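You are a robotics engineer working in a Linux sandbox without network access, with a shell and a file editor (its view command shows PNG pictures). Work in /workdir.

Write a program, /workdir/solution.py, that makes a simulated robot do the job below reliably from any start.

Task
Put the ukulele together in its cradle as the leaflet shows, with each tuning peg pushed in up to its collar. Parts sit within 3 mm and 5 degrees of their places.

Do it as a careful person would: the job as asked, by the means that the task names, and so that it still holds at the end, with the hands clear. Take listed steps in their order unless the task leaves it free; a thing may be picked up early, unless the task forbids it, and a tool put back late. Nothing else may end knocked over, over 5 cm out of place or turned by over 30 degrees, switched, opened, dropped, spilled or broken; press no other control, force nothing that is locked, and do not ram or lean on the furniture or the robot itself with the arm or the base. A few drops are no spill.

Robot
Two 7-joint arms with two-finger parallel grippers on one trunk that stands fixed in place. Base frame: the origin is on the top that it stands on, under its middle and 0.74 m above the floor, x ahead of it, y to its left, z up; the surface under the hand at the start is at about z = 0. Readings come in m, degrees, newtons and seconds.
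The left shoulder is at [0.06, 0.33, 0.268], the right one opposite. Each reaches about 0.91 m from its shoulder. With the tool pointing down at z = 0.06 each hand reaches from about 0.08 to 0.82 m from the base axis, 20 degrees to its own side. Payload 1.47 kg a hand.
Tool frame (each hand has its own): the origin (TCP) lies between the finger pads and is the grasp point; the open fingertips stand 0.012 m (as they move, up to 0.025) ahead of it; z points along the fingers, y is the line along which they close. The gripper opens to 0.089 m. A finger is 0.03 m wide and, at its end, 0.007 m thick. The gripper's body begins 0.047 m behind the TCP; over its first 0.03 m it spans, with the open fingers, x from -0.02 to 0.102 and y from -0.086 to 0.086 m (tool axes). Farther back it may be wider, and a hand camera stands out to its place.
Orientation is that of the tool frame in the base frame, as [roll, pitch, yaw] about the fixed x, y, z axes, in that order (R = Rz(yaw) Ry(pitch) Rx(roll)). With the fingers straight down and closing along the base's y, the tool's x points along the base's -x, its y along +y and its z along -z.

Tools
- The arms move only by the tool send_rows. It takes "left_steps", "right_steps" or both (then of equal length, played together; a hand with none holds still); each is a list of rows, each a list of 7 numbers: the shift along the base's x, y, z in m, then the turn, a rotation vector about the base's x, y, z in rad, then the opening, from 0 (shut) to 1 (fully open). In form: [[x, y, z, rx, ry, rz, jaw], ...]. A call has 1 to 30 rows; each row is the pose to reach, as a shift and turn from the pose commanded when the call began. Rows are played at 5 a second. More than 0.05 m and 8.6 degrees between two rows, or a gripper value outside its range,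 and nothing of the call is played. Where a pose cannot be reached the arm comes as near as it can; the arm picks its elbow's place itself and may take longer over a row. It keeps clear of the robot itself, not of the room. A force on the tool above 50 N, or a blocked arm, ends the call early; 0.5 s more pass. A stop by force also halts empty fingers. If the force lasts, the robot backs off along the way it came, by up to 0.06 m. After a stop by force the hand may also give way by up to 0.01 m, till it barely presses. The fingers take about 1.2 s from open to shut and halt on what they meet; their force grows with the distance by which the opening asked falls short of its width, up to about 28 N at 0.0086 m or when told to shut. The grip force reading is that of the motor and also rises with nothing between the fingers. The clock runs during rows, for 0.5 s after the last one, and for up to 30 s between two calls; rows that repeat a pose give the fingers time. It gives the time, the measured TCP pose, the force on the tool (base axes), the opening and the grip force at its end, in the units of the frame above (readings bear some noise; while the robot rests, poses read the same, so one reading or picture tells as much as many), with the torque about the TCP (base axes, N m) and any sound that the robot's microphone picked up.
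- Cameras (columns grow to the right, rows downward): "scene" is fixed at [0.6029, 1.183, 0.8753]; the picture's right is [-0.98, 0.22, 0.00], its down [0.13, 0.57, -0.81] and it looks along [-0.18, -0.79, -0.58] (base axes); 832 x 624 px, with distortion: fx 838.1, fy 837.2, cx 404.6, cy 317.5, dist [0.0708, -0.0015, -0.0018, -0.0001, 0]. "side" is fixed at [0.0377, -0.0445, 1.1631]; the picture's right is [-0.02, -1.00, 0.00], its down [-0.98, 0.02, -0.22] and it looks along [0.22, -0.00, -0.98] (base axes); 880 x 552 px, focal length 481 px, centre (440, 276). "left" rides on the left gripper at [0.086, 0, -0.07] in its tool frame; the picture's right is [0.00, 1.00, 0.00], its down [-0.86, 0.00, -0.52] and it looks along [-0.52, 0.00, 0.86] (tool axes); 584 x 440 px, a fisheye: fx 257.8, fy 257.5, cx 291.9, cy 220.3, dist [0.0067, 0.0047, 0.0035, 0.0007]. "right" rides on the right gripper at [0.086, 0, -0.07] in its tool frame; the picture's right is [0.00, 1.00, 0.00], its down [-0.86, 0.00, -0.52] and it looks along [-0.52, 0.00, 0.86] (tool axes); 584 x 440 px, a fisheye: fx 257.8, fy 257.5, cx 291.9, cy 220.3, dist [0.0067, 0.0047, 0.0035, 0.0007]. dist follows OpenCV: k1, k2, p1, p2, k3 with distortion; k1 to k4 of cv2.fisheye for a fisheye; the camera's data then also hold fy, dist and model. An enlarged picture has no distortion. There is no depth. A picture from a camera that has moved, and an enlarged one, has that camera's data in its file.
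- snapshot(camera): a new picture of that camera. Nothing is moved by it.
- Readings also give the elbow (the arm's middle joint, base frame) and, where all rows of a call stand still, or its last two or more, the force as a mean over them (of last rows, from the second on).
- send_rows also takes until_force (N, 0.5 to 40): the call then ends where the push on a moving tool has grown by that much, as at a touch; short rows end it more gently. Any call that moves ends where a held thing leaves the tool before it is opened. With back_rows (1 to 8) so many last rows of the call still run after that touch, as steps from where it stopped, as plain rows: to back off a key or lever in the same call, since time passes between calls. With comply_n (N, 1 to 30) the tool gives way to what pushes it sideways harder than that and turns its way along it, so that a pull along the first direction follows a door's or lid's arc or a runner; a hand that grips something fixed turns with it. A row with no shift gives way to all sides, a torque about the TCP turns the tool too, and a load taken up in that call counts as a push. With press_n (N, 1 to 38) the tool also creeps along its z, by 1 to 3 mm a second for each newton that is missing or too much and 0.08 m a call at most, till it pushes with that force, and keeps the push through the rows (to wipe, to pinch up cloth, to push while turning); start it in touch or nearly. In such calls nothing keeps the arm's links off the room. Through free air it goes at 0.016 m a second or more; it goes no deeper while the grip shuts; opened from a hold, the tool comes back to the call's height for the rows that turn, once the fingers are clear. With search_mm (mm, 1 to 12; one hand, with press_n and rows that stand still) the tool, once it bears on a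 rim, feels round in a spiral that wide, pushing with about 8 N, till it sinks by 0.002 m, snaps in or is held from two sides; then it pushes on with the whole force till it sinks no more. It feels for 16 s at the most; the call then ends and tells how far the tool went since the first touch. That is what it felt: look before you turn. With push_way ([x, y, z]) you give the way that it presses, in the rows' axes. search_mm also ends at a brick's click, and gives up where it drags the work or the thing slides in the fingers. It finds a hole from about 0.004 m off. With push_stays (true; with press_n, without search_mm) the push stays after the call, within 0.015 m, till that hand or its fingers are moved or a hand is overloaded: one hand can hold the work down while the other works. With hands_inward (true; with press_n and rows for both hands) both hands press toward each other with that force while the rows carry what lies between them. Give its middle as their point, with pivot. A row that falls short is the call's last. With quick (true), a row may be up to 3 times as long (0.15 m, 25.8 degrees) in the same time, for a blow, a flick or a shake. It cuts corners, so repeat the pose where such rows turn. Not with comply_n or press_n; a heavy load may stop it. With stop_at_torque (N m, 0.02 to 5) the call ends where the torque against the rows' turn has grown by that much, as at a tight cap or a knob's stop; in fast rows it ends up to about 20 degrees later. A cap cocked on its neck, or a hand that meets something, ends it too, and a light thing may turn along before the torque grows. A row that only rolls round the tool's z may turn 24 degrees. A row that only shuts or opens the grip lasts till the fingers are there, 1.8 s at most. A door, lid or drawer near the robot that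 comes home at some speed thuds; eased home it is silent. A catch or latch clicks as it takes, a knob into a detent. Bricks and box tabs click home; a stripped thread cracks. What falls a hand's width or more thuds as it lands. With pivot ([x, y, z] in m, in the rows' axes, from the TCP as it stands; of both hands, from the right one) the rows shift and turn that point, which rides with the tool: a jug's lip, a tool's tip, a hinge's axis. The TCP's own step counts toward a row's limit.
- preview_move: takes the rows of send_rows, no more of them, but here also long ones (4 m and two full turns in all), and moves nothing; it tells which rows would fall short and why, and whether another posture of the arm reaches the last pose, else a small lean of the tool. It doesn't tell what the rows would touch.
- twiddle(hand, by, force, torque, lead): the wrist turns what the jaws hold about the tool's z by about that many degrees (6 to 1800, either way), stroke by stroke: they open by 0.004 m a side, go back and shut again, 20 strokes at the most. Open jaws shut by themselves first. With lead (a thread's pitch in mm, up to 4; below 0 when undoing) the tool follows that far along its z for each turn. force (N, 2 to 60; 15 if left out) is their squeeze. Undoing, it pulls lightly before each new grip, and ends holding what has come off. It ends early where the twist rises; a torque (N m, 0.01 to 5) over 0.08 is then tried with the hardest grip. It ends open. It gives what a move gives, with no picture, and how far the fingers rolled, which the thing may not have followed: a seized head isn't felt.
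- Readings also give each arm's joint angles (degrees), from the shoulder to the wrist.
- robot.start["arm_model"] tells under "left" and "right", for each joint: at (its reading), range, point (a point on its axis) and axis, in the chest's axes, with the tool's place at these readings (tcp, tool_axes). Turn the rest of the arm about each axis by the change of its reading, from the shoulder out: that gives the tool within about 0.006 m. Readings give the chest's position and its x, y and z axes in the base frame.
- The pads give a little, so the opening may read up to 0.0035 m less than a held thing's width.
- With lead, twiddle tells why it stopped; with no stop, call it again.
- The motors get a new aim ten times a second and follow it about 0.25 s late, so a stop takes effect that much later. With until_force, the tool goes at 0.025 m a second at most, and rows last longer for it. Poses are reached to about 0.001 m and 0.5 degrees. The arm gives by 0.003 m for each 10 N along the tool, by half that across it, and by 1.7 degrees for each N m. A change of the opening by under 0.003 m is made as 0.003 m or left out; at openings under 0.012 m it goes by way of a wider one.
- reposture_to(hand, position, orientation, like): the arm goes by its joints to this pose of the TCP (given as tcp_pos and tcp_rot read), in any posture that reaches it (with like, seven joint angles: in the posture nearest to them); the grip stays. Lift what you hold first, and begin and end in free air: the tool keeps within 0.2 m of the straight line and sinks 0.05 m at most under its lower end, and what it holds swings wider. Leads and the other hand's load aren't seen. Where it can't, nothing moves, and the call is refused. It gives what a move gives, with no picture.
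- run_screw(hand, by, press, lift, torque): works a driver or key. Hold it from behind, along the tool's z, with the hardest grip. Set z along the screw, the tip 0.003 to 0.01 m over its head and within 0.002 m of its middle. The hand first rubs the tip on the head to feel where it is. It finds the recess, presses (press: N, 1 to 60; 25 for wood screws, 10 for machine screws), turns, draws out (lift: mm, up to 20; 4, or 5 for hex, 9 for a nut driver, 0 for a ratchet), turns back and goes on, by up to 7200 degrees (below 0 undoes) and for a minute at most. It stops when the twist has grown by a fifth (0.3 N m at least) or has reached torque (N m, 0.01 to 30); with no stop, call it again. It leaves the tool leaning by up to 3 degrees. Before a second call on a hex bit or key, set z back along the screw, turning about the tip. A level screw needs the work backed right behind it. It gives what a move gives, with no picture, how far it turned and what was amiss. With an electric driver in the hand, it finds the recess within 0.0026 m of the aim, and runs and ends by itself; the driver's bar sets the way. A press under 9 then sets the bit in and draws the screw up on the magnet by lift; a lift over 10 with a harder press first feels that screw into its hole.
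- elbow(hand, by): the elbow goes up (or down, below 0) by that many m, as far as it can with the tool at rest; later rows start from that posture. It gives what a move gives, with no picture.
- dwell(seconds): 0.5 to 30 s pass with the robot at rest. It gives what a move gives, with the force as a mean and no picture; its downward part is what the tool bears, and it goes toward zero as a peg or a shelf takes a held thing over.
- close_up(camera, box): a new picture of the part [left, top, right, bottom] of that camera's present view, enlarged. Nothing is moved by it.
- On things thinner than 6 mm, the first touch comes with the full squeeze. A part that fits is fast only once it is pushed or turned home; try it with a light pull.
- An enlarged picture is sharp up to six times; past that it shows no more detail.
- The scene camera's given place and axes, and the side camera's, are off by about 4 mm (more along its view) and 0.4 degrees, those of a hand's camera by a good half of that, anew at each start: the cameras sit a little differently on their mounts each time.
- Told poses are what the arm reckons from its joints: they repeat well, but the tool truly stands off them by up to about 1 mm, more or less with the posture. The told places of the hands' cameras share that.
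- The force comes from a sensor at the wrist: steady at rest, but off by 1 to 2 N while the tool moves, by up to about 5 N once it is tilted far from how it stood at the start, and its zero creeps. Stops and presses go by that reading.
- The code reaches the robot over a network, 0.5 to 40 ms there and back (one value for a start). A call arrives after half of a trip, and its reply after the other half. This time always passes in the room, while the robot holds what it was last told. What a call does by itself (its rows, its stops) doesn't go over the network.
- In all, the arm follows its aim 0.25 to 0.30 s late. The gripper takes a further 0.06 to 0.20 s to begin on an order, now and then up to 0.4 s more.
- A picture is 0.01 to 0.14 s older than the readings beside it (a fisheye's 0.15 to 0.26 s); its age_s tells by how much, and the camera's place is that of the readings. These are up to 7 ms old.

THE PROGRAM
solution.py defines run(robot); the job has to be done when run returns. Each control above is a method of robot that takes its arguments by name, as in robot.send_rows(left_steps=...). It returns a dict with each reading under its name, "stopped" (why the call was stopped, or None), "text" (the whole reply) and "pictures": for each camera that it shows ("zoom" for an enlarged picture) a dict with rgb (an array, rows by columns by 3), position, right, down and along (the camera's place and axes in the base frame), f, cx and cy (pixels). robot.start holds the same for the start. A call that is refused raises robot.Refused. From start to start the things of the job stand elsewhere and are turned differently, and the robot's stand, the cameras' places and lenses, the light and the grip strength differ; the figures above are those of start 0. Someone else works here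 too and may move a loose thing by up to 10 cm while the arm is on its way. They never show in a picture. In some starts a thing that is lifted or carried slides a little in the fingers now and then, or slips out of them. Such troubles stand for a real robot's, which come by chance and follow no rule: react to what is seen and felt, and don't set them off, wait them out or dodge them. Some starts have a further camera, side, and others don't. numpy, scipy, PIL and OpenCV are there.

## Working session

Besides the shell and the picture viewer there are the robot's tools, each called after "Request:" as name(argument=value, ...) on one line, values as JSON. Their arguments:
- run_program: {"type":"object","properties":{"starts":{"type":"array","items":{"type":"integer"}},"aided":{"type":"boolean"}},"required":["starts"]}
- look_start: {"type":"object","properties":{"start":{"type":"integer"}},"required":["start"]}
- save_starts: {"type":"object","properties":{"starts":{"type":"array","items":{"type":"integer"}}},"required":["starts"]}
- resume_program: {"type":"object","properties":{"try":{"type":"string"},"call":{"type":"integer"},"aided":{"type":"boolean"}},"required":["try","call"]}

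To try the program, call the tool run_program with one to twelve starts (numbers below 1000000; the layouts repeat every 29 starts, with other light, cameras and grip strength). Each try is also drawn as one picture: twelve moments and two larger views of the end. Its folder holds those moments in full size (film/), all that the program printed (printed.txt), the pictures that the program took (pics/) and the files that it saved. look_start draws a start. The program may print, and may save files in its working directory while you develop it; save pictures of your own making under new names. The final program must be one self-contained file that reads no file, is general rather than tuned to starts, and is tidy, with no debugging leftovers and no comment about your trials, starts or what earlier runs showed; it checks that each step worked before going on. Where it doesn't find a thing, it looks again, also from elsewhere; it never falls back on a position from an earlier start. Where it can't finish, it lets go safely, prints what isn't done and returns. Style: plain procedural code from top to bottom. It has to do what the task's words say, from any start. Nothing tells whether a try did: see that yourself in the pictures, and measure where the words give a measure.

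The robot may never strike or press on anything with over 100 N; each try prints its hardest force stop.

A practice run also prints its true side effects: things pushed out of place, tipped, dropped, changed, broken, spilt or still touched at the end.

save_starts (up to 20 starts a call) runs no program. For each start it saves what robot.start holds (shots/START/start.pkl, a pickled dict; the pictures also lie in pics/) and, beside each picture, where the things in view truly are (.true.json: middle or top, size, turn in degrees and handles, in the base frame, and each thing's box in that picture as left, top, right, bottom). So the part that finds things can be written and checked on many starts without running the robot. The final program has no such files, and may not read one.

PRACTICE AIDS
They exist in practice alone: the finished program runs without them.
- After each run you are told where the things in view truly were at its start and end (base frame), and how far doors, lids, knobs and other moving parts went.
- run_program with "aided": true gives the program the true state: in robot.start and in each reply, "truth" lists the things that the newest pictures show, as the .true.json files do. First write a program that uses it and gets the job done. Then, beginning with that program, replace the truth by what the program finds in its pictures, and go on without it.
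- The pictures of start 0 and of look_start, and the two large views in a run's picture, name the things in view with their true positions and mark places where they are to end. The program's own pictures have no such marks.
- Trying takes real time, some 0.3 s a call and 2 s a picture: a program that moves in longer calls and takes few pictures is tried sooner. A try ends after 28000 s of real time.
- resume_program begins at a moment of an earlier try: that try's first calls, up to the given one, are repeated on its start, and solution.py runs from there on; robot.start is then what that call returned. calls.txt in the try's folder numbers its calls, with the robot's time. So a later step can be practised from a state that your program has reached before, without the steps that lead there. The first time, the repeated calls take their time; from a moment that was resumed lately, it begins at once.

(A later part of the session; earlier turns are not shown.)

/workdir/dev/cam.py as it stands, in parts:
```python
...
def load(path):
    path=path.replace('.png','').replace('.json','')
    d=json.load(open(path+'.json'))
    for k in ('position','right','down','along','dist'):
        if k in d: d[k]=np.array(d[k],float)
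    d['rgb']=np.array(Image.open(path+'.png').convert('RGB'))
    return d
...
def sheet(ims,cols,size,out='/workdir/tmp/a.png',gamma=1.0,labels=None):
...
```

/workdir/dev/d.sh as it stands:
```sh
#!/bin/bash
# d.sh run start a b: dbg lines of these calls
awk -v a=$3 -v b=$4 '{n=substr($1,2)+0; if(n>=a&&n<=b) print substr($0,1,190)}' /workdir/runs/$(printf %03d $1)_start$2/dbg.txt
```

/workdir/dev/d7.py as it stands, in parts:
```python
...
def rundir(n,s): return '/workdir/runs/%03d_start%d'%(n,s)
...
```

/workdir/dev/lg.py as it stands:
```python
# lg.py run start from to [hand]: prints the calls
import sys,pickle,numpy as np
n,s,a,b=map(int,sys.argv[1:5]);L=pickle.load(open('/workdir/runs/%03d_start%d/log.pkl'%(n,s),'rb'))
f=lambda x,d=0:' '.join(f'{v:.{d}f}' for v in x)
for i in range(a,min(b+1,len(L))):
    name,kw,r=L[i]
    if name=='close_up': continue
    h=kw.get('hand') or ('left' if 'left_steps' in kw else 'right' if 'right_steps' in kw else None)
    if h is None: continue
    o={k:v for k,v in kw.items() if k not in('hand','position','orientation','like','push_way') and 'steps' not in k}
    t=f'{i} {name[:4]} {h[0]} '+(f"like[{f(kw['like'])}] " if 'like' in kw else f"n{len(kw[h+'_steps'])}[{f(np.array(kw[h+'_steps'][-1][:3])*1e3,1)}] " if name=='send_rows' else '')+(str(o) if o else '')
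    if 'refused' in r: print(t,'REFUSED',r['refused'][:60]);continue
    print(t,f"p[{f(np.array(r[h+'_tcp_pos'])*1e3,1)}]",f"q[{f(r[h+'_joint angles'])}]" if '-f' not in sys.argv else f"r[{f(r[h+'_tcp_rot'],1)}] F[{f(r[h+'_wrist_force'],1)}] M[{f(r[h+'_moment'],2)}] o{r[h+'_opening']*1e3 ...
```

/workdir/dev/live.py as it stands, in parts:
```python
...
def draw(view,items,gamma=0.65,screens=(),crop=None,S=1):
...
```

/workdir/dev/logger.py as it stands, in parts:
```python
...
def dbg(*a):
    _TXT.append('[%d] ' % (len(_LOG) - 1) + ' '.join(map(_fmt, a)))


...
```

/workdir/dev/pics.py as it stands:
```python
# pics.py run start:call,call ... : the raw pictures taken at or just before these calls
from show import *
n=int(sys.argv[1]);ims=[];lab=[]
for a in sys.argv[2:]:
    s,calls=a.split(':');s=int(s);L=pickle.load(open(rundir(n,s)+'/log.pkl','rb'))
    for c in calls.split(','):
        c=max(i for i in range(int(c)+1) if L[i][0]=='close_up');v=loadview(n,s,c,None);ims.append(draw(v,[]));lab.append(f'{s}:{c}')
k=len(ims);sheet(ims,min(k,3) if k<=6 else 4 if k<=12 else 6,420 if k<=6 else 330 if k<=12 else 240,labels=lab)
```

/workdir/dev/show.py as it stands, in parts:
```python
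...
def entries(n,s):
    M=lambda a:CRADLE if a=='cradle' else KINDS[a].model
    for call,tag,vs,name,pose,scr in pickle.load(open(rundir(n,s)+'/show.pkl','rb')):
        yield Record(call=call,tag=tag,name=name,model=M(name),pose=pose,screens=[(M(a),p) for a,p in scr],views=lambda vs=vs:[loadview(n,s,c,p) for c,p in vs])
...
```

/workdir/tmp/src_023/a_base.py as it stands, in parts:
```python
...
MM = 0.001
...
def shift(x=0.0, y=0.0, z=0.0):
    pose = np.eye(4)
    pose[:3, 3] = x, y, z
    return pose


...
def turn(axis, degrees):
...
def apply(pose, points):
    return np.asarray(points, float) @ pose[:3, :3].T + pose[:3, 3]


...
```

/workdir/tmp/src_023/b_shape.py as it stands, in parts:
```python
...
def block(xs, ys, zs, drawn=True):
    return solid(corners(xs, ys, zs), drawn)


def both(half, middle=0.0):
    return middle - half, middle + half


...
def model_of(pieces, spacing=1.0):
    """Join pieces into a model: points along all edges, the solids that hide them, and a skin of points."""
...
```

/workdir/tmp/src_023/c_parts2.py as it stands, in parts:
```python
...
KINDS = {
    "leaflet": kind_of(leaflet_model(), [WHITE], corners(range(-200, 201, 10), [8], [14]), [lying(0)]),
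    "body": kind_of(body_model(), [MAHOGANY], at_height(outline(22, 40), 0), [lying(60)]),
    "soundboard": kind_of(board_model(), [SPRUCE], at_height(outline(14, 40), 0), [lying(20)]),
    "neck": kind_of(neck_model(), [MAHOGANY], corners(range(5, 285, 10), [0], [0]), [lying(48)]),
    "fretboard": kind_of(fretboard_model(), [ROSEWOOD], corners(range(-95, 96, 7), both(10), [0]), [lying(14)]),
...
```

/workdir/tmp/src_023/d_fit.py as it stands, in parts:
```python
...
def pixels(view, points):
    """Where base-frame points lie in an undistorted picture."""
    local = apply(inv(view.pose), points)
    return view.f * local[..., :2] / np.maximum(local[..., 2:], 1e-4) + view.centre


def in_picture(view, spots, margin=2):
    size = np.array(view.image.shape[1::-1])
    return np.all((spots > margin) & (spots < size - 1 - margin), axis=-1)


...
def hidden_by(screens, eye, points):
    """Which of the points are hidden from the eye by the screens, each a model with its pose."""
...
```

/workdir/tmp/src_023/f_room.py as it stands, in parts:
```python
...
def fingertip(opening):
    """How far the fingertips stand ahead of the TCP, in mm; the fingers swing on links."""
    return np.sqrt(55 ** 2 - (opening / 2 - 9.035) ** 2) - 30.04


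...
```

View /workdir/tmp/a.png

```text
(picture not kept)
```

```bash
cd /workdir/dev; cat > pegs.py <<'E'
# pegs.py run starts: one line per peg phase
import sys,re
for s in sys.argv[2:]:
    out='';sq=[];on=False
    for l in open(f'/workdir/runs/{int(sys.argv[1]):03d}_start{s}/dbg.txt'):
        w=l.split();n=re.findall(r'-?\d+\.\d+',l)
        if len(w)<2: continue
        if w[1]=='plan' and w[2]=='peg': on=True
        if w[1]=='plan' and w[2]!='peg': on=False
        if not on: continue
        if w[1]=='squeeze': sq.append((float(n[0]),float(n[1]),float(n[4])));continue
        if sq: out+=f' ~{sq[-1][0]:.0f}mm/{max(x[1] for x in sq):.0f}N';sq=[]
        if w[1]=='stance': out+=f' {w[2][0].upper()}({float(n[4]):.0f},{float(n[5]):.0f},{float(n[6]):.0f})'
        if w[1]=='sight' and min(map(float,n[:2]))<.65: out+=f' s{n[0]}/{n[1]}'
        if w[1]=='seen': out+=f' >{float(n[0]):.0f}'
        if w[1]=='astray': out+=f' a{float(n[1]):.0f}'
        if w[1]=='RESULT' and w[2]=='peg': print(s,w[0],out,'=',n[0]);out=''
        if w[1]=='TROUBLE' and out: print(s,w[0],out,'!');out=''
E
python3 pegs.py 23 116 118 120 124 128 129
```

```text
116 [587]  L(150,16,0) ~8mm/10N >16 ~8mm/10N >9 R(180,0,-0) L(150,16,0) ~10mm/17N a2 s0.76/0.0 !
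116 [682]  = 0.07
116 [826]  R(-120,16,0) ~4mm/25N s0.45/0.83 >16 ~7mm/12N s0.53/0.83 >5 s0.54/0.91 L(180,0,180) R(-120,16,0) ~15mm/19N a-5 = 4.4
116 [887]  L(-180,0,-180) R(-120,16,0) ~8mm/24N a6 = 0.14
116 [1003]  R(180,0,90) ~8mm/5N >17 ~7mm/5N >9 L(180,16,0) R(180,0,90) ~11mm/13N a-4 = -0.8
116 [1109]  L(162,29,-99) ~7mm/4N >20 ~8mm/6N >12 R(180,0,-0) L(-150,0,-0) ~14mm/12N a0 s0.46/0.0 !
116 [1273]  = 0.23
118 [621]  L(-158,43,105) ~8mm/10N >18 ~10mm/11N s0.6/0.87 >9 R(180,0,-0) L(-164,0,90) ~11mm/18N a4 = -0.37
118 [723]  R(-120,16,0) ~9mm/9N >20 ~9mm/3N >11 L(180,0,180) R(-120,16,0) ~13mm/16N a6 = -0.01
118 [849]  L(-163,-14,86) ~8mm/9N >15 ~8mm/8N >7 R(180,0,-0) L(-163,-14,86) ~7mm/17N a-3 = -1.28
118 [961]  R(-180,0,-90) ~7mm/6N >17 ~7mm/7N >11 L(180,16,0) R(-180,0,-90) ~11mm/15N a-2 = -0.75
120 [691]  R(-158,43,105) ~7mm/6N >20 ~8mm/6N >13 L(180,0,-0) R(165,16,-0) ~14mm/13N a2 s0.81/0.0 !
120 [747]  = -0.03
120 [868]  R(-120,16,0) ~16mm/20N >12 L(-180,0,-180) R(-120,16,0) ~15mm/12N a6 = 0.11
120 [976]  L(-163,-14,86) ~9mm/12N >16 ~9mm/11N >7 R(180,0,-0) L(-163,-14,86) ~8mm/18N a-4 = -1.21
120 [1086]  R(180,0,90) ~7mm/10N >18 ~8mm/10N >10 L(180,16,0) R(180,0,90) ~11mm/19N a-3 = -0.84
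124 [624]  L(-158,43,105) ~9mm/3N >20 ~8mm/7N >15 R(-180,15,-90) L(164,0,-90) ~17mm/15N a5 = -0.0
124 [778]  R(-120,0,0) ~7mm/8N s0.39/0.82 >11 s0.61/0.95 L(-120,0,0) R(180,0,-0) ~27mm/12N a0 = -0.88
124 [874]  s0.47/0.87 L(-180,30,-90) s0.59/0.89 ~9mm/4N >16 ~7mm/4N >7 R(180,0,-0) L(-180,30,-90) ~8mm/12N a0 = -0.14
124 [1000]  L(-180,30,-90) ~7mm/8N >18 ~10mm/8N >8 R(180,0,-0) L(-180,30,-90) ~9mm/15N a-2 = 0.17
128 [608]  R(164,0,-90) ~8mm/10N >17 ~8mm/10N >8 L(180,16,0) R(164,0,-90) ~10mm/17N a-2 = -0.43
128 [724]  R(-120,16,0) ~8mm/6N s0.54/0.85 >11 s0.61/0.94 L(-180,0,-180) R(-120,16,0) ~15mm/10N a-3 s0.55/0.96 = -1.79
128 [858]  s0.43/0.91 L(-163,-14,86) s0.54/0.8 s0.54/0.85 ~8mm/2N s0.54/0.76 >17 ~5mm/28N s0.57/0.62 >10 s0.48/0.72 R(180,0,-0) L(-165,16,0) ~1mm/42N a4 s0.85/0.0 !
128 [904]  s0.16/0.69 !
128 [925]  = 0.48
128 [1011]  R(163,14,-94) s0.44/0.79 s0.45/0.77 ~17mm/15N >7 L(180,0,-0) R(163,14,-94) ~10mm/8N a-4 = -0.85
128 [1096]  s0.85/0.64 L(165,0,180) R(-120,0,0) ~7mm/6N a-0 s0.63/0.99 = -5.7
128 [1127]  s0.14/0.63 !
128 [1220]  L(-180,15,-90) R(-164,0,90) ~7mm/22N a2 = -0.12
129 [637]  R(-158,43,105) ~8mm/7N s0.55/0.92 >16 ~8mm/9N s0.52/0.92 >10 L(180,0,-0) R(180,16,0) ~17mm/17N a6 s0.8/0.0 !
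129 [708]  = 0.06
129 [825]  R(-120,16,0) ~7mm/6N s0.62/0.86 >13 s0.64/0.93 L(180,0,180) R(-120,16,0) ~18mm/11N a-4 = 6.8
129 [879]  L(165,0,180) R(-120,16,0) ~9mm/17N a6 = 0.1
129 [975]  R(163,14,-94) ~8mm/7N >17 ~9mm/5N >8 L(180,0,-0) R(163,14,-94) ~9mm/14N a-3 = -0.92
129 [1099]  L(162,29,-99) ~8mm/11N >16 ~8mm/12N >8 R(180,0,-0) L(-150,0,-0) ~9mm/20N a0 s0.48/0.0 !
```

```bash
cd /workdir/dev; cat show.py | sed -n 9,32p; grep -h calibrated ../runs/023_start{116,118,120,124,128,129}/dbg.txt | sed -E 's/.*\] \[([-0-9. ]+)\]\[([-0-9. ]+)\]$/\1 \2/' | awk '{printf "%s,%s,%s  ",$1,$2,$6}'; grep -n "def neck_model" -A22 ../src/c_parts.py
```

```text
    if pose is not None: v.pose=pose
    r=[x[2] for x in L[:call+1] if 'left_tcp_pos' in x[2]][-1];v.tools={}
    for h in HANDS:
        T=shift(*r[h+'_tcp_pos']);T[:3,:3]=Rotation.from_euler('xyz',r[h+'_tcp_rot'],degrees=True).as_matrix();v.tools[h]=T
        v.screens.append((gripper_model(round(r[h+'_opening']*1e3),0,2),T))
    return v
def entries(n,s):
    M=lambda a:CRADLE if a=='cradle' else KINDS[a].model
    for call,tag,vs,name,pose,scr in pickle.load(open(rundir(n,s)+'/show.pkl','rb')):
        yield Record(call=call,tag=tag,name=name,model=M(name),pose=pose,screens=[(M(a),p) for a,p in scr],views=lambda vs=vs:[loadview(n,s,c,p) for c,p in vs])
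if __name__=='__main__':
    n=int(sys.argv[1]);ims=[];lab=[]
    for a in sys.argv[2:]:
        s,calls=a.split(':');s=int(s);E=list(entries(n,s))
        for c in calls.split(','):
            raw=c.endswith('r');c=int(c.rstrip('r'));e=[x for x in E if x.call==c]
            for v in (e[0].views() if e else [loadview(n,s,c,None)]):
                ims.append(draw(v,[] if raw else [(x.model,x.pose) for x in e],screens=[(x.model,x.pose) for x in e]+([q for q in e[0].screens if all(q[0] is not x.model for x in e)] if e else [])));lab.append(f'{s}:{v.i}')
    k=len(ims);sheet(ims,min(k,3) if k<=6 else 4 if k<=12 else 6,500 if k<=6 else 400 if k<=12 else 300,labels=lab)
320.12,180.62,-90.04  320.36,180.97,-89.8  321.24,180.54,-90.01  321.51,180.42,-90.1  320.06,181.15,-89.99  320.35,180.6,-89.98  269.29,129.72,-90.26  269.43,129.88,-89.93  319.48,181.3,-89.73  320.08,181.01,-90.08  321.32,180.19,-90.05  320.94,180.46,-90.01  57:def neck_model():
58-    pieces = [solid(corners([0], both(7.76), (-39.3, -3.4)) + corners([-16], both(13.1), (-39.3, -3.4))),
59-              solid(corners([0], both(22), (-9.4, 0)) + corners([172.3], both(18), (-9.4, 0)), False),
60-              solid(corners([179.1], both(17.8), (-16.2, 0)) + corners([191.4], both(28.05), (-24.5, -6.3)), False),
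61-              line([(0, -22, 0), (172.3, -18, 0), (172.3, 18, 0), (0, 22, 0)]),
62-              line([(191.4, -28.05, -6.3), (179.1, -17.8, 0), (179.1, 17.8, 0), (191.4, 28.05, -6.3)], closed=False),
63-              block((191.4, 289), both(28.05), (-24.5, -6.3)), pin(20.64, 0, 5.8), pin(128.35, 0, 5.8),
64-              solid(corners((0, 179), both(17.5), [-9]) + corners((0, 179), both(9), [-22]), False),
65-              block((0.2, 22), both(14), (-43, -9), False)]
66-    for side in both(1):
67-        pieces.append(line(rectangle((200, 277), (8.1 * side, 17.9 * side), -6.3)))
68-        pieces += [line(circle(3.9, (x, 28.05 * side, -14.5), axis=1), (0, side, 0)) for x in (216.4, 261.2)]
69-    return model_of(pieces, 1.5)
70-
71-
72-def fretboard_model():
73-    pieces = [solid(corners([-101.2], both(22.76), (-5.4, 0)) + corners([101], both(17.94), (-5.4, 0)))]
74-    pieces += [line(circle(3.5, (x, 0, 0)), light=-1) for x in (-50.67, 57.64)]
75-    for fret, side in itertools.product(range(1, 15), both(1)):
76-        x = 101.06 - 345.26 * (1 - 2 ** (-fret / 12)) + 0.84 * side
77-        pieces.append(line(corners([x], both(18.7 - 0.022 * x), [0.6]), closed=False, light=side))
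78-    return model_of(pieces, 2)
79-
```

```bash
cd /workdir/dev; cat > nk.py <<'E'
# nk.py run start [a b]: believed headstock place (x, z, roll) at each fit of the neck
from show import *
n,s=map(int,sys.argv[1:3]);a,b=map(int,sys.argv[3:5]) if len(sys.argv)>3 else (0,9999)
for e in entries(n,s):
    if e.name=='neck' and e.tag=='host' and a<=e.call<=b:
        p=apply(e.pose,[.24,0,-.0145])/MM;r=Rotation.from_matrix(e.pose[:3,:3]).as_euler('xyz',degrees=True)
        print(f'[{e.call}] {p[0]:.1f} {p[2]:.1f} r{r[0]:.1f} y{r[2]:.1f}',end='; ')
print()
E
python3 nk.py 23 118; ./d.sh 23 118 690 720 | grep -E "squeeze" | awk '{printf "%s/%.0f%s,%s ",$3,$4,$5,$7}';echo; python3 lg.py 23 118 686 699 -f | cut -c1-130;python3 lg.py 23 118 712 721 -f | cut -c1-130;  python3 pics.py 23 118:686,687,717,718,722,723
```

```text
[452] 321.7 47.5 r-0.0 y-90.0; [458] 321.6 47.8 r0.0 y-90.0; [461] 321.7 47.7 r0.1 y-90.0; [465] 321.7 47.7 r0.1 y-90.0; [468] 322.0 47.6 r0.1 y-89.9; [472] 321.9 47.7 r0.1 y-89.9; [498] 323.0 46.9 r0.1 y-89.7; [505] 322.7 47.3 r0.1 y-89.8; [508] 322.8 47.4 r0.1 y-89.8; [512] 323.0 47.3 r0.1 y-89.7; [515] 322.6 47.3 r0.1 y-89.8; [519] 322.9 47.1 r0.0 y-89.8; [542] 324.1 46.6 r0.4 y-90.0; [553] 322.9 47.3 r0.3 y-90.1; [556] 322.7 47.7 r0.2 y-90.2; [569] 326.5 48.9 r0.4 y-90.3; [580] 327.8 48.8 r0.4 y-90.1; [584] 324.8 47.5 r0.2 y-89.6; [621] 321.5 47.9 r0.4 y-90.0; [652] 321.2 48.4 r0.3 y-90.2; [662] 321.1 48.0 r0.1 y-90.2; [665] 322.2 48.0 r-0.1 y-90.2; [677] 326.0 49.1 r-0.5 y-89.0; [687] 325.7 48.7 r-0.4 y-88.9; [691] 324.6 47.8 r-0.3 y-89.3; [723] 323.0 47.9 r-0.2 y-89.5; [776] 322.9 47.0 r-0.0 y-89.4; [787] 324.6 47.2 r0.2 y-89.3; [790] 324.9 47.3 r0.3 y-89.2; [804] 324.9 47.6 r0.5 y-89.1; [816] 326.2 47.7 r0.4 y-89.1; [820] 326.3 47.4 r0.4 y-88.9; [849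] 321.8 47.5 r0.7 y-90.0; [890] 320.3 47.5 r0.4 y-90.0; [902] 323.4 47.7 r0.3 y-89.4; [905] 324.0 47.8 r0.3 y-89.3; [917] 324.6 47.8 r0.5 y-89.1; [927] 323.8 47.5 r1.2 y-89.0; [931] 325.7 47.5 r0.6 y-88.9; [961] 321.3 47.9 r0.5 y-90.1; 
0.0/0[-0.02,-0.11] 0.0/2[-1.12,-0.41] 0.81/4[-1.02,0.79] 1.91/4[-0.82,-0.31] 3.61/5[-0.72,-0.11] 4.61/5[-0.42,-0.11] 6.91/4[-0.82,0.09] 7.71/6[-0.72,-0.01] 7.7/8[-0.52,-0.01] 8.0/9[-0.32,0.19] 12.12/7[-0.52,0.59] 12.22/8[-0.42,0.19] 12.32/10[-0.32,0.29] 12.42/12[-0.12,0.49] 12.62/12[-0.02,0.09] 12.82/13[0.08,0.19] 12.81/16[0.18,0.29] 
688 send l n3[0.0 0.0 0.0]  p[263.6 -202.1 68.6] r[-179.6 -1.5 -0.4] F[0.0 -0.4 0.5] M[0.06 0.00 0.00] o28.0 
689 send l n8[-0.0 -0.2 40.0]  p[263.4 -202.3 109.2] r[-179.6 -1.5 -0.4] F[-0.4 -0.7 0.3] M[0.11 -0.06 -0.01] o28.0 
692 send l n3[0.0 0.0 0.0]  p[263.4 -202.2 109.0] r[-179.6 -1.5 -0.4] F[-0.3 -0.7 0.2] M[0.11 -0.04 0.00] o0.0 
693 send l n4[-26.9 -0.2 -24.3]  p[236.0 -202.2 84.5] r[180.0 0.3 0.7] F[-0.6 -0.6 0.3] M[0.09 -0.10 0.00] o0.0 
694 send l n7[0.1 -0.1 -20.0]  p[236.1 -202.4 64.4] r[180.0 0.3 0.7] F[-0.3 -0.6 0.4] M[0.10 -0.04 0.00] o0.0 
695 send l n10[7.0 0.0 -0.0] {'until_force': 4} p[243.3 -202.0 64.8] r[179.9 0.3 0.6] F[-1.8 -1.0 0.4] M[0.11 -0.05 -0.01] o0.0 
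696 send r n3[0.0 0.0 0.0]  p[372.5 -233.6 55.9] r[-120.5 16.3 -0.3] F[1.9 0.1 0.4] M[-0.05 0.03 0.05] o0.0 
697 send r n4[9.3 18.6 19.8]  p[381.5 -214.8 75.7] r[-120.0 15.9 -0.1] F[1.0 -0.4 0.3] M[-0.02 0.07 0.11] o0.0 
698 send r n6[0.1 -0.1 -20.0]  p[382.1 -214.9 55.8] r[-120.0 15.9 -0.2] F[1.1 -0.5 0.3] M[-0.01 0.08 0.12] o0.0 
699 send r n10[-7.1 -0.0 -0.0] {'until_force': 4} p[374.8 -215.2 55.6] r[-120.0 15.9 -0.2] F[0.9 -0.4 0.1] M[0.01 0.07 0.09] o0.0 
712 send l n2[1.6 -0.0 0.3]  p[257.5 -201.9 64.6] r[-179.9 0.5 0.6] F[-11.9 -0.9 2.0] M[0.11 0.02 -0.01] o0.0 
713 send l n2[1.5 0.0 0.0]  p[257.8 -202.0 64.1] r[179.7 0.6 0.5] F[-12.4 -1.3 1.5] M[0.11 0.10 0.00] o0.0 
714 send l n2[1.4 0.1 0.3]  p[258.1 -202.2 64.3] r[179.8 0.7 0.5] F[-13.7 -0.9 1.5] M[0.09 0.11 0.01] o0.0 
715 send l n2[1.4 0.2 0.2]  p[258.2 -202.3 64.5] r[179.8 0.5 0.7] F[-15.8 -2.3 1.1] M[0.07 0.13 0.00] o0.0 
716 send l n12[-12.4 -2.6 -1.1]  p[257.0 -202.3 64.9] r[-180.0 0.3 0.7] F[-3.3 -0.4 1.2] M[0.08 -0.04 0.01] o0.0 
719 send l n11[-12.8 -0.2 0.1]  p[245.1 -203.2 64.6] r[179.9 0.2 0.7] F[-0.2 -0.8 0.0] M[0.13 -0.03 0.00] o0.0 
720 send l n4[0.5 -0.2 40.1]  p[245.9 -203.0 104.4] r[179.9 0.2 0.7] F[-0.5 -0.6 0.2] M[0.11 -0.08 0.00] o0.0 
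721 send r n4[-0.4 0.3 40.0]  p[375.3 -215.2 95.9] r[-120.0 15.7 -0.1] F[1.3 -0.4 0.4] M[-0.03 0.09 0.15] o0.0 
```

View /workdir/tmp/a.png

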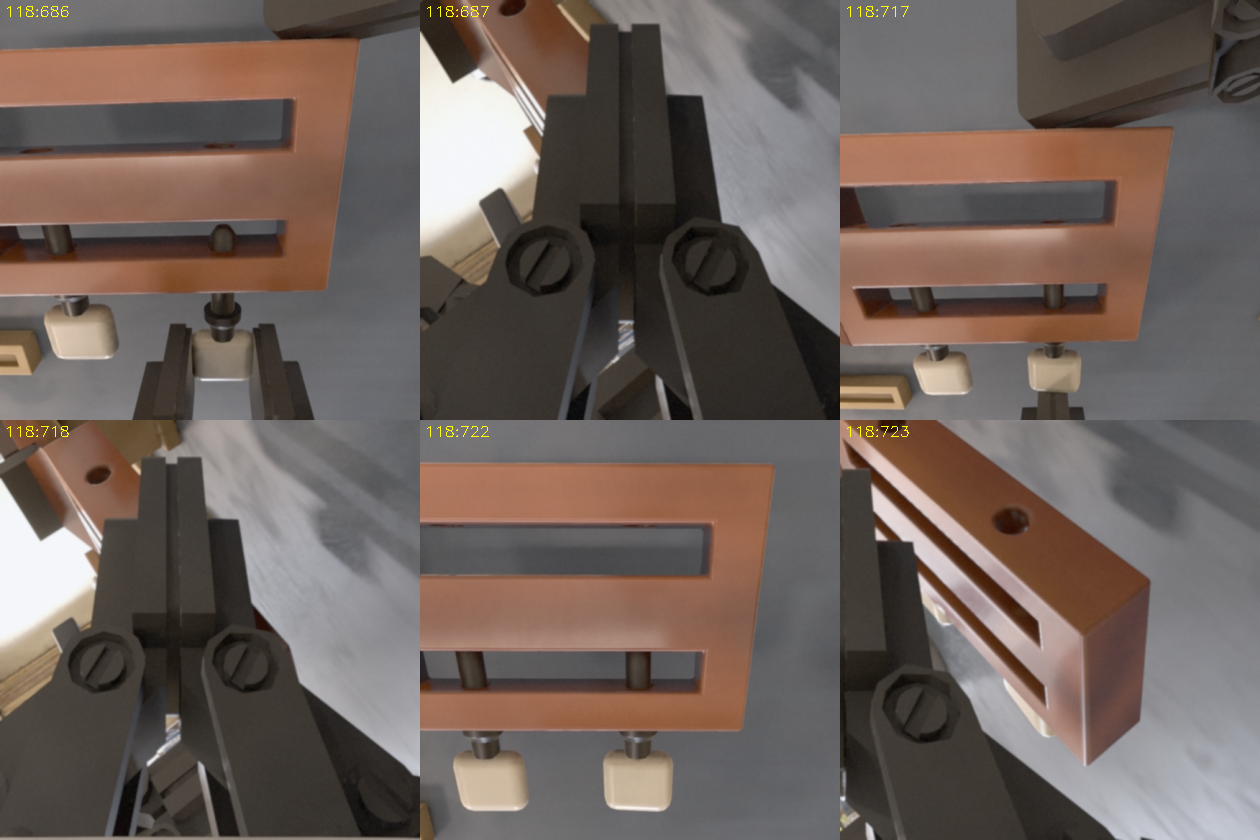

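```bash
cd /workdir/dev; cat > ff.py <<'E'
# ff.py run start a b: x and Fx, Fz of both hands
import sys,pickle,numpy as np
n,s,a,b=map(int,sys.argv[1:5]);L=pickle.load(open('/workdir/runs/%03d_start%d/log.pkl'%(n,s),'rb'))
R=[(i,L[i][2]) for i in range(a,b+1) if L[i][0]=='send_rows']
print('  i',*[f'{i:5d}' for i,r in R])
for h in('left','right'):
    print(h[0],'x',*[f"{r[h+'_tcp_pos'][0]*1e3:5.1f}" for i,r in R]);print(h[0]+'Fx',*[f"{r[h+'_wrist_force'][0]:5.1f}" for i,r in R])
E
python3 ff.py 23 118 699 716; python3 ff.py 23 129 798 818;python3 ff.py 23 116 800 819; python3 pics.py 23 129:819,820 116:774,820,821 128:815,828,829,852
```

```text
  i   699   700   701   702   703   704   705   706   707   708   709   710   711   712   713   714   715   716
l x 243.7 244.1 245.0 246.3 248.1 249.4 251.3 252.2 252.4 252.9 256.8 257.0 257.2 257.5 257.8 258.1 258.2 257.0
lFx  -0.3  -1.9  -4.4  -4.4  -4.8  -5.0  -4.7  -6.7  -8.0  -9.2  -7.0  -8.3 -10.6 -11.9 -12.4 -13.7 -15.8  -3.3
r x 374.8 373.7 373.8 374.0 374.1 374.4 374.0 374.1 374.3 374.5 374.3 374.4 374.5 374.7 374.8 374.9 375.0 375.0
rFx   0.9   1.1   0.9   1.4   2.0   2.1   3.5   3.7   4.5   5.0   6.0   5.7   8.1   8.3   9.1  10.4  10.8   2.2
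  i   798   799   800   801   802   803   804   805   806   807   808   809   810   811   812   813   814   815   816   817   818
l x 231.7 231.7 231.7 232.0 232.5 233.4 234.4 235.9 236.1 236.5 237.2 237.9 238.8 240.7 241.8 243.6 244.3 246.2 247.8 250.0 249.9
lFx  -0.2  -0.2  -0.3  -1.6  -3.6  -5.3  -5.5  -6.1  -7.2  -9.1  -9.2 -10.6 -10.7 -10.5 -10.8 -10.7 -11.5 -11.1 -11.2 -11.3  -1.3
r x 382.1 381.6 375.4 374.2 374.5 374.6 374.5 374.5 374.6 374.9 374.9 375.4 375.2 374.9 374.7 374.9 374.6 374.4 374.4 374.3 374.9
rFx   2.1   2.1   2.1   2.0   2.0   2.6   4.6   4.7   4.9   7.3   6.7   8.1   8.9   9.9   9.9   9.0  10.4  10.3  10.2  10.6   2.2
  i   800   801   802   803   804   805   806   807   808   809   810   811   812   813   814   815   816   817   818   819
l x 238.5 238.5 238.9 239.7 240.3 241.3 242.2 242.6 242.9 243.3 243.6 243.8 244.0 244.1 243.8 244.1 244.3 244.3 251.3 250.6
lFx  -1.2  -1.3  -2.3  -3.3  -4.5  -5.9  -7.6  -7.9 -10.5 -10.5 -11.9 -13.3 -14.4 -14.6 -16.9 -17.8 -18.1 -19.8 -14.6  -2.5
r x 383.1 375.6 375.6 374.8 374.8 374.9 375.4 375.4 375.6 375.9 376.5 376.3 376.5 376.3 376.1 376.1 376.0 375.5 373.0 373.1
rFx   0.5   1.1   1.0   1.0   0.8   1.3   2.1   3.5   5.2   5.9   9.1  10.3  10.6  12.0  14.9  14.6  16.3  17.3  13.3   2.3
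```

View /workdir/tmp/a.png

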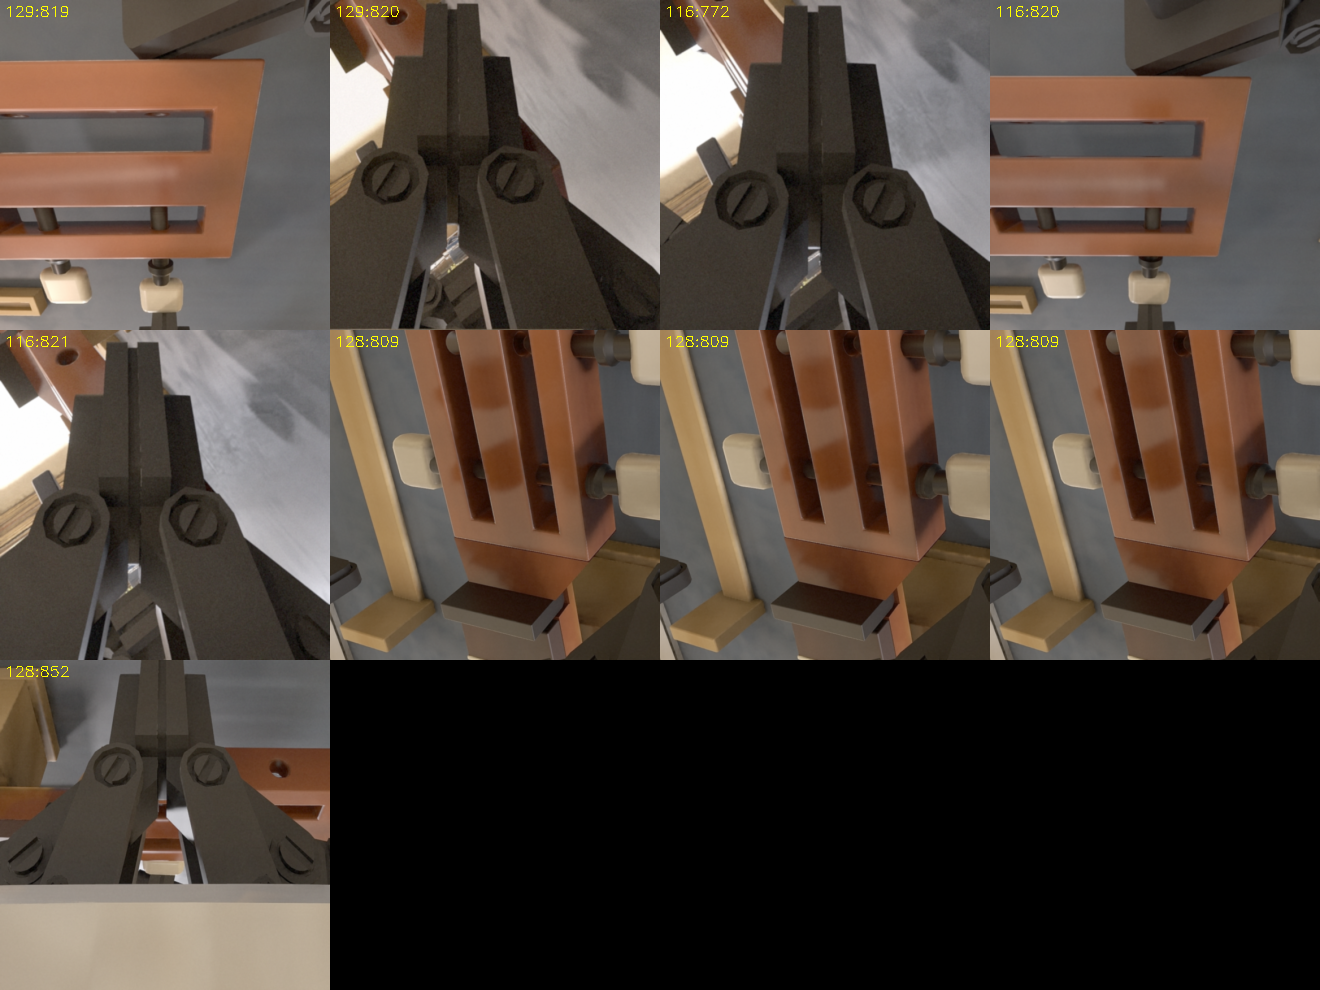

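```bash
cd /workdir/dev; grep -hE "RESULT (string|fret|saddle)" ../runs/023_start{116,118,120,124,128,129,125}/dbg.txt | cut -c1-90; grep -h "review string" ../runs/023_start120/dbg.txt; python3 pics.py 23 124:1011,1046,1063,1088 128:1054,1067,1158,1229 120:1116
```

```text
[380] RESULT saddle 0.46 [0.16 0.43 0.4 -0.11 0.2 -1.07]
[439] RESULT string guide -0.01 [0.0 -0.25 -0.09 0.04 -0.3 0.14]
[486] RESULT fretboard 0.62 [-0.51 -0.03 0.57 0.18 0.06 -0.09]
[412] RESULT saddle 0.39 [-0.64 0.6 0.32 -0.04 -0.19 0.51]
[472] RESULT string guide -0.19 [-0.15 0.34 -0.29 0.2 -0.37 -0.1]
[519] RESULT fretboard 0.47 [-0.03 0.52 0.4 0.18 -0.07 0.07]
[413] RESULT saddle 0.48 [0.09 0.21 0.34 -0.71 0.45 -1.33]
[540] RESULT string guide -0.25 [-0.04 0.01 -0.38 -0.65 0.46 -1.11]
[587] RESULT fretboard 0.42 [-0.12 0.14 0.37 0.1 -0.05 0.02]
[423] RESULT saddle 0.24 [-0.1 0.16 0.21 0.07 -0.1 0.08]
[482] RESULT string guide -0.22 [0.39 -0.24 -0.22 -0.13 -0.01 0.1]
[524] RESULT fretboard 0.6 [0.23 -0.1 0.48 0.05 0.14 0.19]
[353] RESULT saddle -1.07 [-0.26 0.07 -1.13 0.47 0.2 -1.12]
[408] RESULT string guide -0.07 [0.2 -0.14 -0.1 -0.42 -0.13 -0.11]
[452] RESULT fretboard 0.75 [-0.4 0.01 0.66 0.03 0.1 -0.12]
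[1054] RESULT string guide -0.12 [-2.36 -0.39 -0.2 2.93 -0.17 0.09]
[380] RESULT saddle 1.58 [-0.39 0.03 0.79 -0.11 -2.49 -0.15]
[394] RESULT saddle 0.01 [-0.53 0.07 -0.01 1.12 0.04 0.01]
[460] RESULT string guide 0.02 [0.05 -0.33 -0.08 -0.56 0.34 0.82]
[506] RESULT fretboard 0.32 [0.05 0.25 0.28 -0.08 0.04 -0.03]
[388] RESULT saddle 1.67 [-0.04 0.39 1.65 0.1 -0.04 -0.69]
[402] RESULT saddle 0.25 [0.13 0.31 0.16 0.47 0.25 -0.64]
[1120] review string guide 0.77 [3.34 0.25 0.52 0.11 0.76 1.02]
```

View /workdir/tmp/a.png

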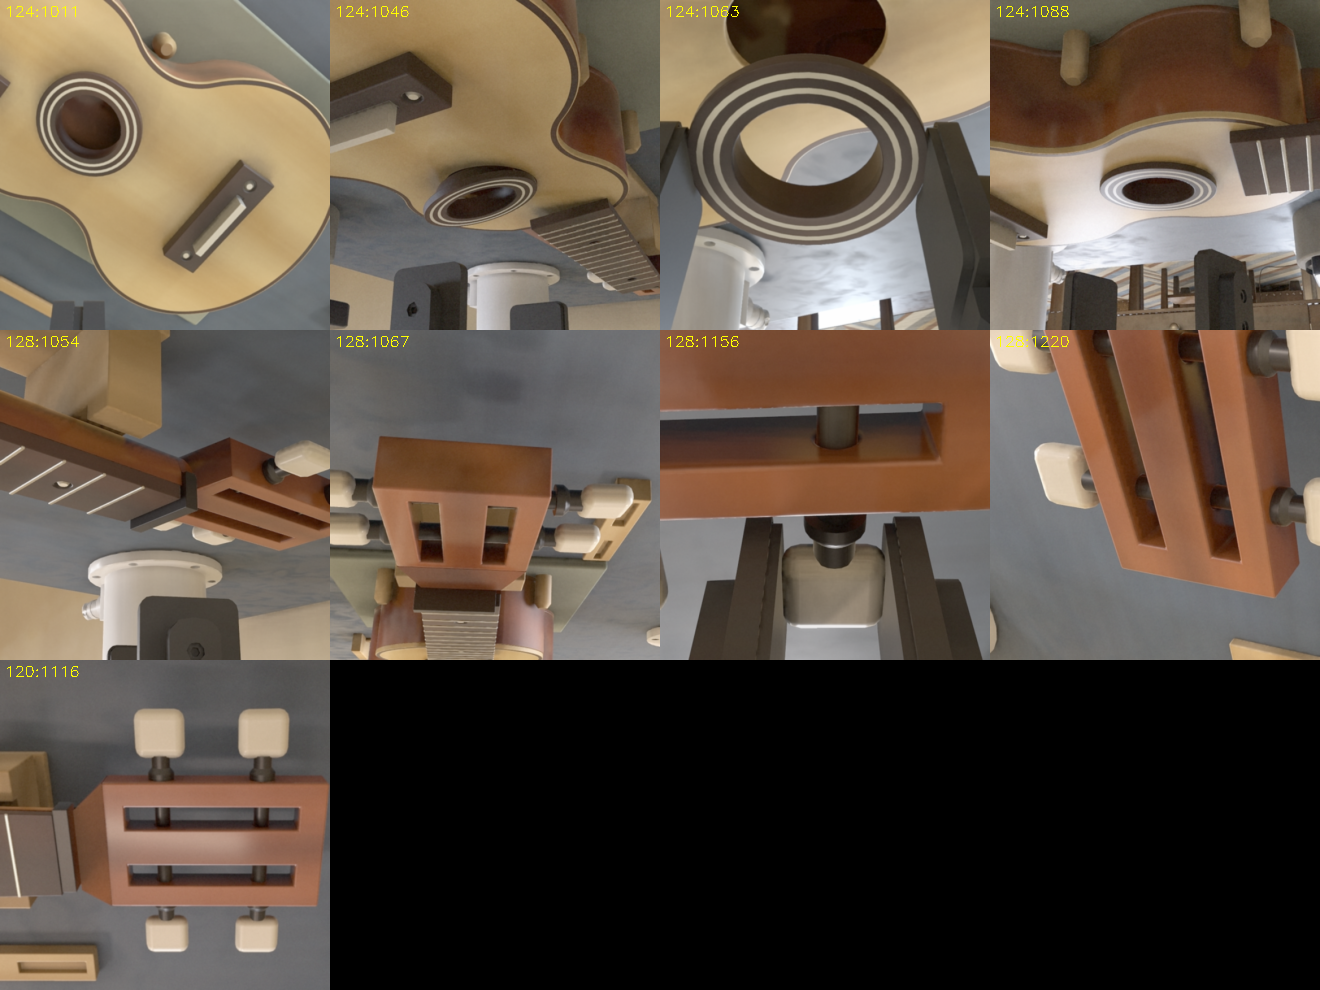

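```bash
cd /workdir/dev; python3 nk.py 23 124 525 1000; python3 - <<'E'
from show import *
E=[e for e in entries(23,124) if e.tag=='host' and e.name=='neck' and e.call>525]
F=shift(.27,-.060,.0686)@turn('z',-90);m=KINDS['fretboard'].model;ims=[];lab=[]
for e in E:
    for v in e.views():
        p=apply(F,[[.09,0,0]])
        if in_picture(v,pixels(v,p))[0] and not hidden_by(v.screens,v.pose[:3,3],p)[0]: ims.append(draw(v,[(m,F)]));lab.append(str(v.i))
print(lab);k=np.unique(np.linspace(0,len(ims)-1,8).astype(int))
sheet([ims[i] for i in k],4,330,labels=[lab[i] for i in k])
E
python3 lg.py 23 124 700 775 -f | awk '{print $1,$3,$(NF-12),$(NF-11),$(NF-10),$(NF-6),$(NF-5),$(NF-4)}' | awk 'NR%3==0' | tr '\n' ';'
```

```text
[550] 268.3 49.0 r0.3 y-90.4; [561] 268.0 49.1 r0.2 y-90.3; [564] 267.9 49.0 r0.1 y-90.3; [575] 274.9 50.1 r0.2 y-89.9; [584] 276.9 50.7 r0.2 y-89.4; [588] 273.6 48.6 r-0.1 y-89.4; [624] 272.2 45.0 r-0.2 y-89.8; [692] 271.2 46.5 r-0.3 y-89.7; [709] 271.0 45.9 r-0.8 y-89.7; [712] 271.1 45.8 r-0.9 y-89.7; [725] 266.2 45.3 r-0.8 y-88.7; [729] 272.2 47.0 r-0.9 y-89.5; [778] 268.3 47.6 r-0.8 y-89.7; [809] 268.4 48.0 r-0.8 y-90.6; [821] 271.1 48.3 r-0.5 y-89.1; [824] 272.4 48.6 r0.0 y-88.6; [835] 273.3 48.7 r0.3 y-88.5; [844] 273.9 48.6 r0.3 y-88.7; [848] 273.5 48.8 r0.1 y-89.3; [874] 270.1 48.7 r0.2 y-89.9; [925] 269.4 48.0 r0.1 y-89.8; [937] 271.2 48.5 r0.1 y-89.8; [940] 271.9 48.6 r0.1 y-89.8; [953] 271.7 49.3 r-0.0 y-90.0; [966] 272.8 49.3 r-0.1 y-89.9; [970] 274.1 48.7 r0.0 y-89.4; [1000] 268.0 48.9 r0.3 y-90.4; 
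['550', '561', '564', '575', '584', '588', '623', '809', '874']
702 r 13 153 51 it found no;706 r p[331.9 -283.6 54.2] F[-0.6 0.6 0.0];713 l p[199.8 -253.4 74.2] F[-0.7 0.5 0.2];716 l p[204.1 -252.8 74.1] F[-2.9 1.2 2.9];719 l p[207.1 -253.6 74.3] F[-6.4 -0.8 1.5];722 l p[210.0 -253.6 74.1] F[-8.7 -1.1 2.2];727 l p[215.7 -254.3 112.1] F[-0.8 0.5 0.0];732 l p[372.4 -282.9 349.6] F[0.2 0.2 -1.9];736 l p[159.0 -240.1 75.2] F[0.7 0.9 -3.4];739 r p[324.4 -283.5 54.4] F[-0.5 0.6 0.1];742 r p[319.2 -251.6 126.5] F[-0.2 0.2 -0.1];746 r p[313.5 -251.6 62.3] F[0.0 0.3 0.1];749 l p[171.5 -239.5 56.1] F[0.6 0.9 -3.4];752 l p[174.6 -239.7 56.1] F[-2.7 0.3 -3.2];755 l p[175.7 -240.2 55.9] F[-5.6 0.5 -3.0];758 l p[177.1 -238.9 55.6] F[-9.2 -0.3 -3.0];761 l p[180.2 -239.2 56.4] F[-10.6 -1.0 -3.6];764 l p[185.8 -239.1 56.7] F[-10.9 -1.9 -2.9];767 l p[192.3 -238.6 55.7] F[-10.3 -1.7 -3.0];770 l p[197.5 -239.3 56.1] F[-10.8 -2.3 -3.4];775 l p[191.2 -239.3 96.5] F[0.5 1.3 -2.9];
```

View /workdir/tmp/a.png

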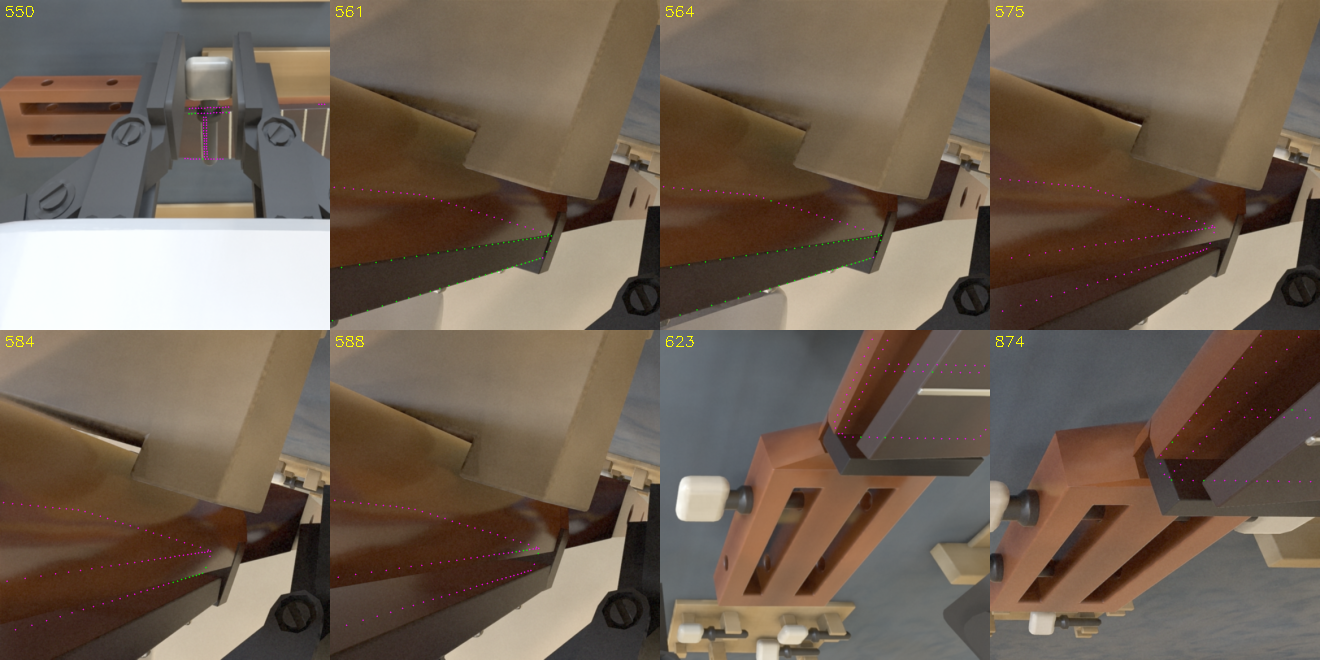

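```bash
cd /workdir/dev; python3 - <<'E'
from show import *
ims=[];lab=[]
for s,c,k in (118,687,0),(118,580,0),(128,561,0),(118,816,0),(118,927,0),(120,640,0):
    E=[e for e in entries(23,s) if e.tag=='host' and e.name=='neck'];e=min(E,key=lambda e:abs(e.call-c));v=e.views()[k]
    L=pickle.load(open(rundir(23,s)+'/log.pkl','rb'));h=L[v.i][1]['camera'];o=v.tools['left' if h=='right' else 'right']
    t=fingertip(0);m=model_of([block(both(15),both(7),(t-38,t))]);v.screens=[]
    ims.append(draw(v,[(e.model,e.pose),(m,o)]));lab.append(f'{s}:{v.i}')
sheet(ims,3,480,labels=lab)
E
```

```text
(no output)
```

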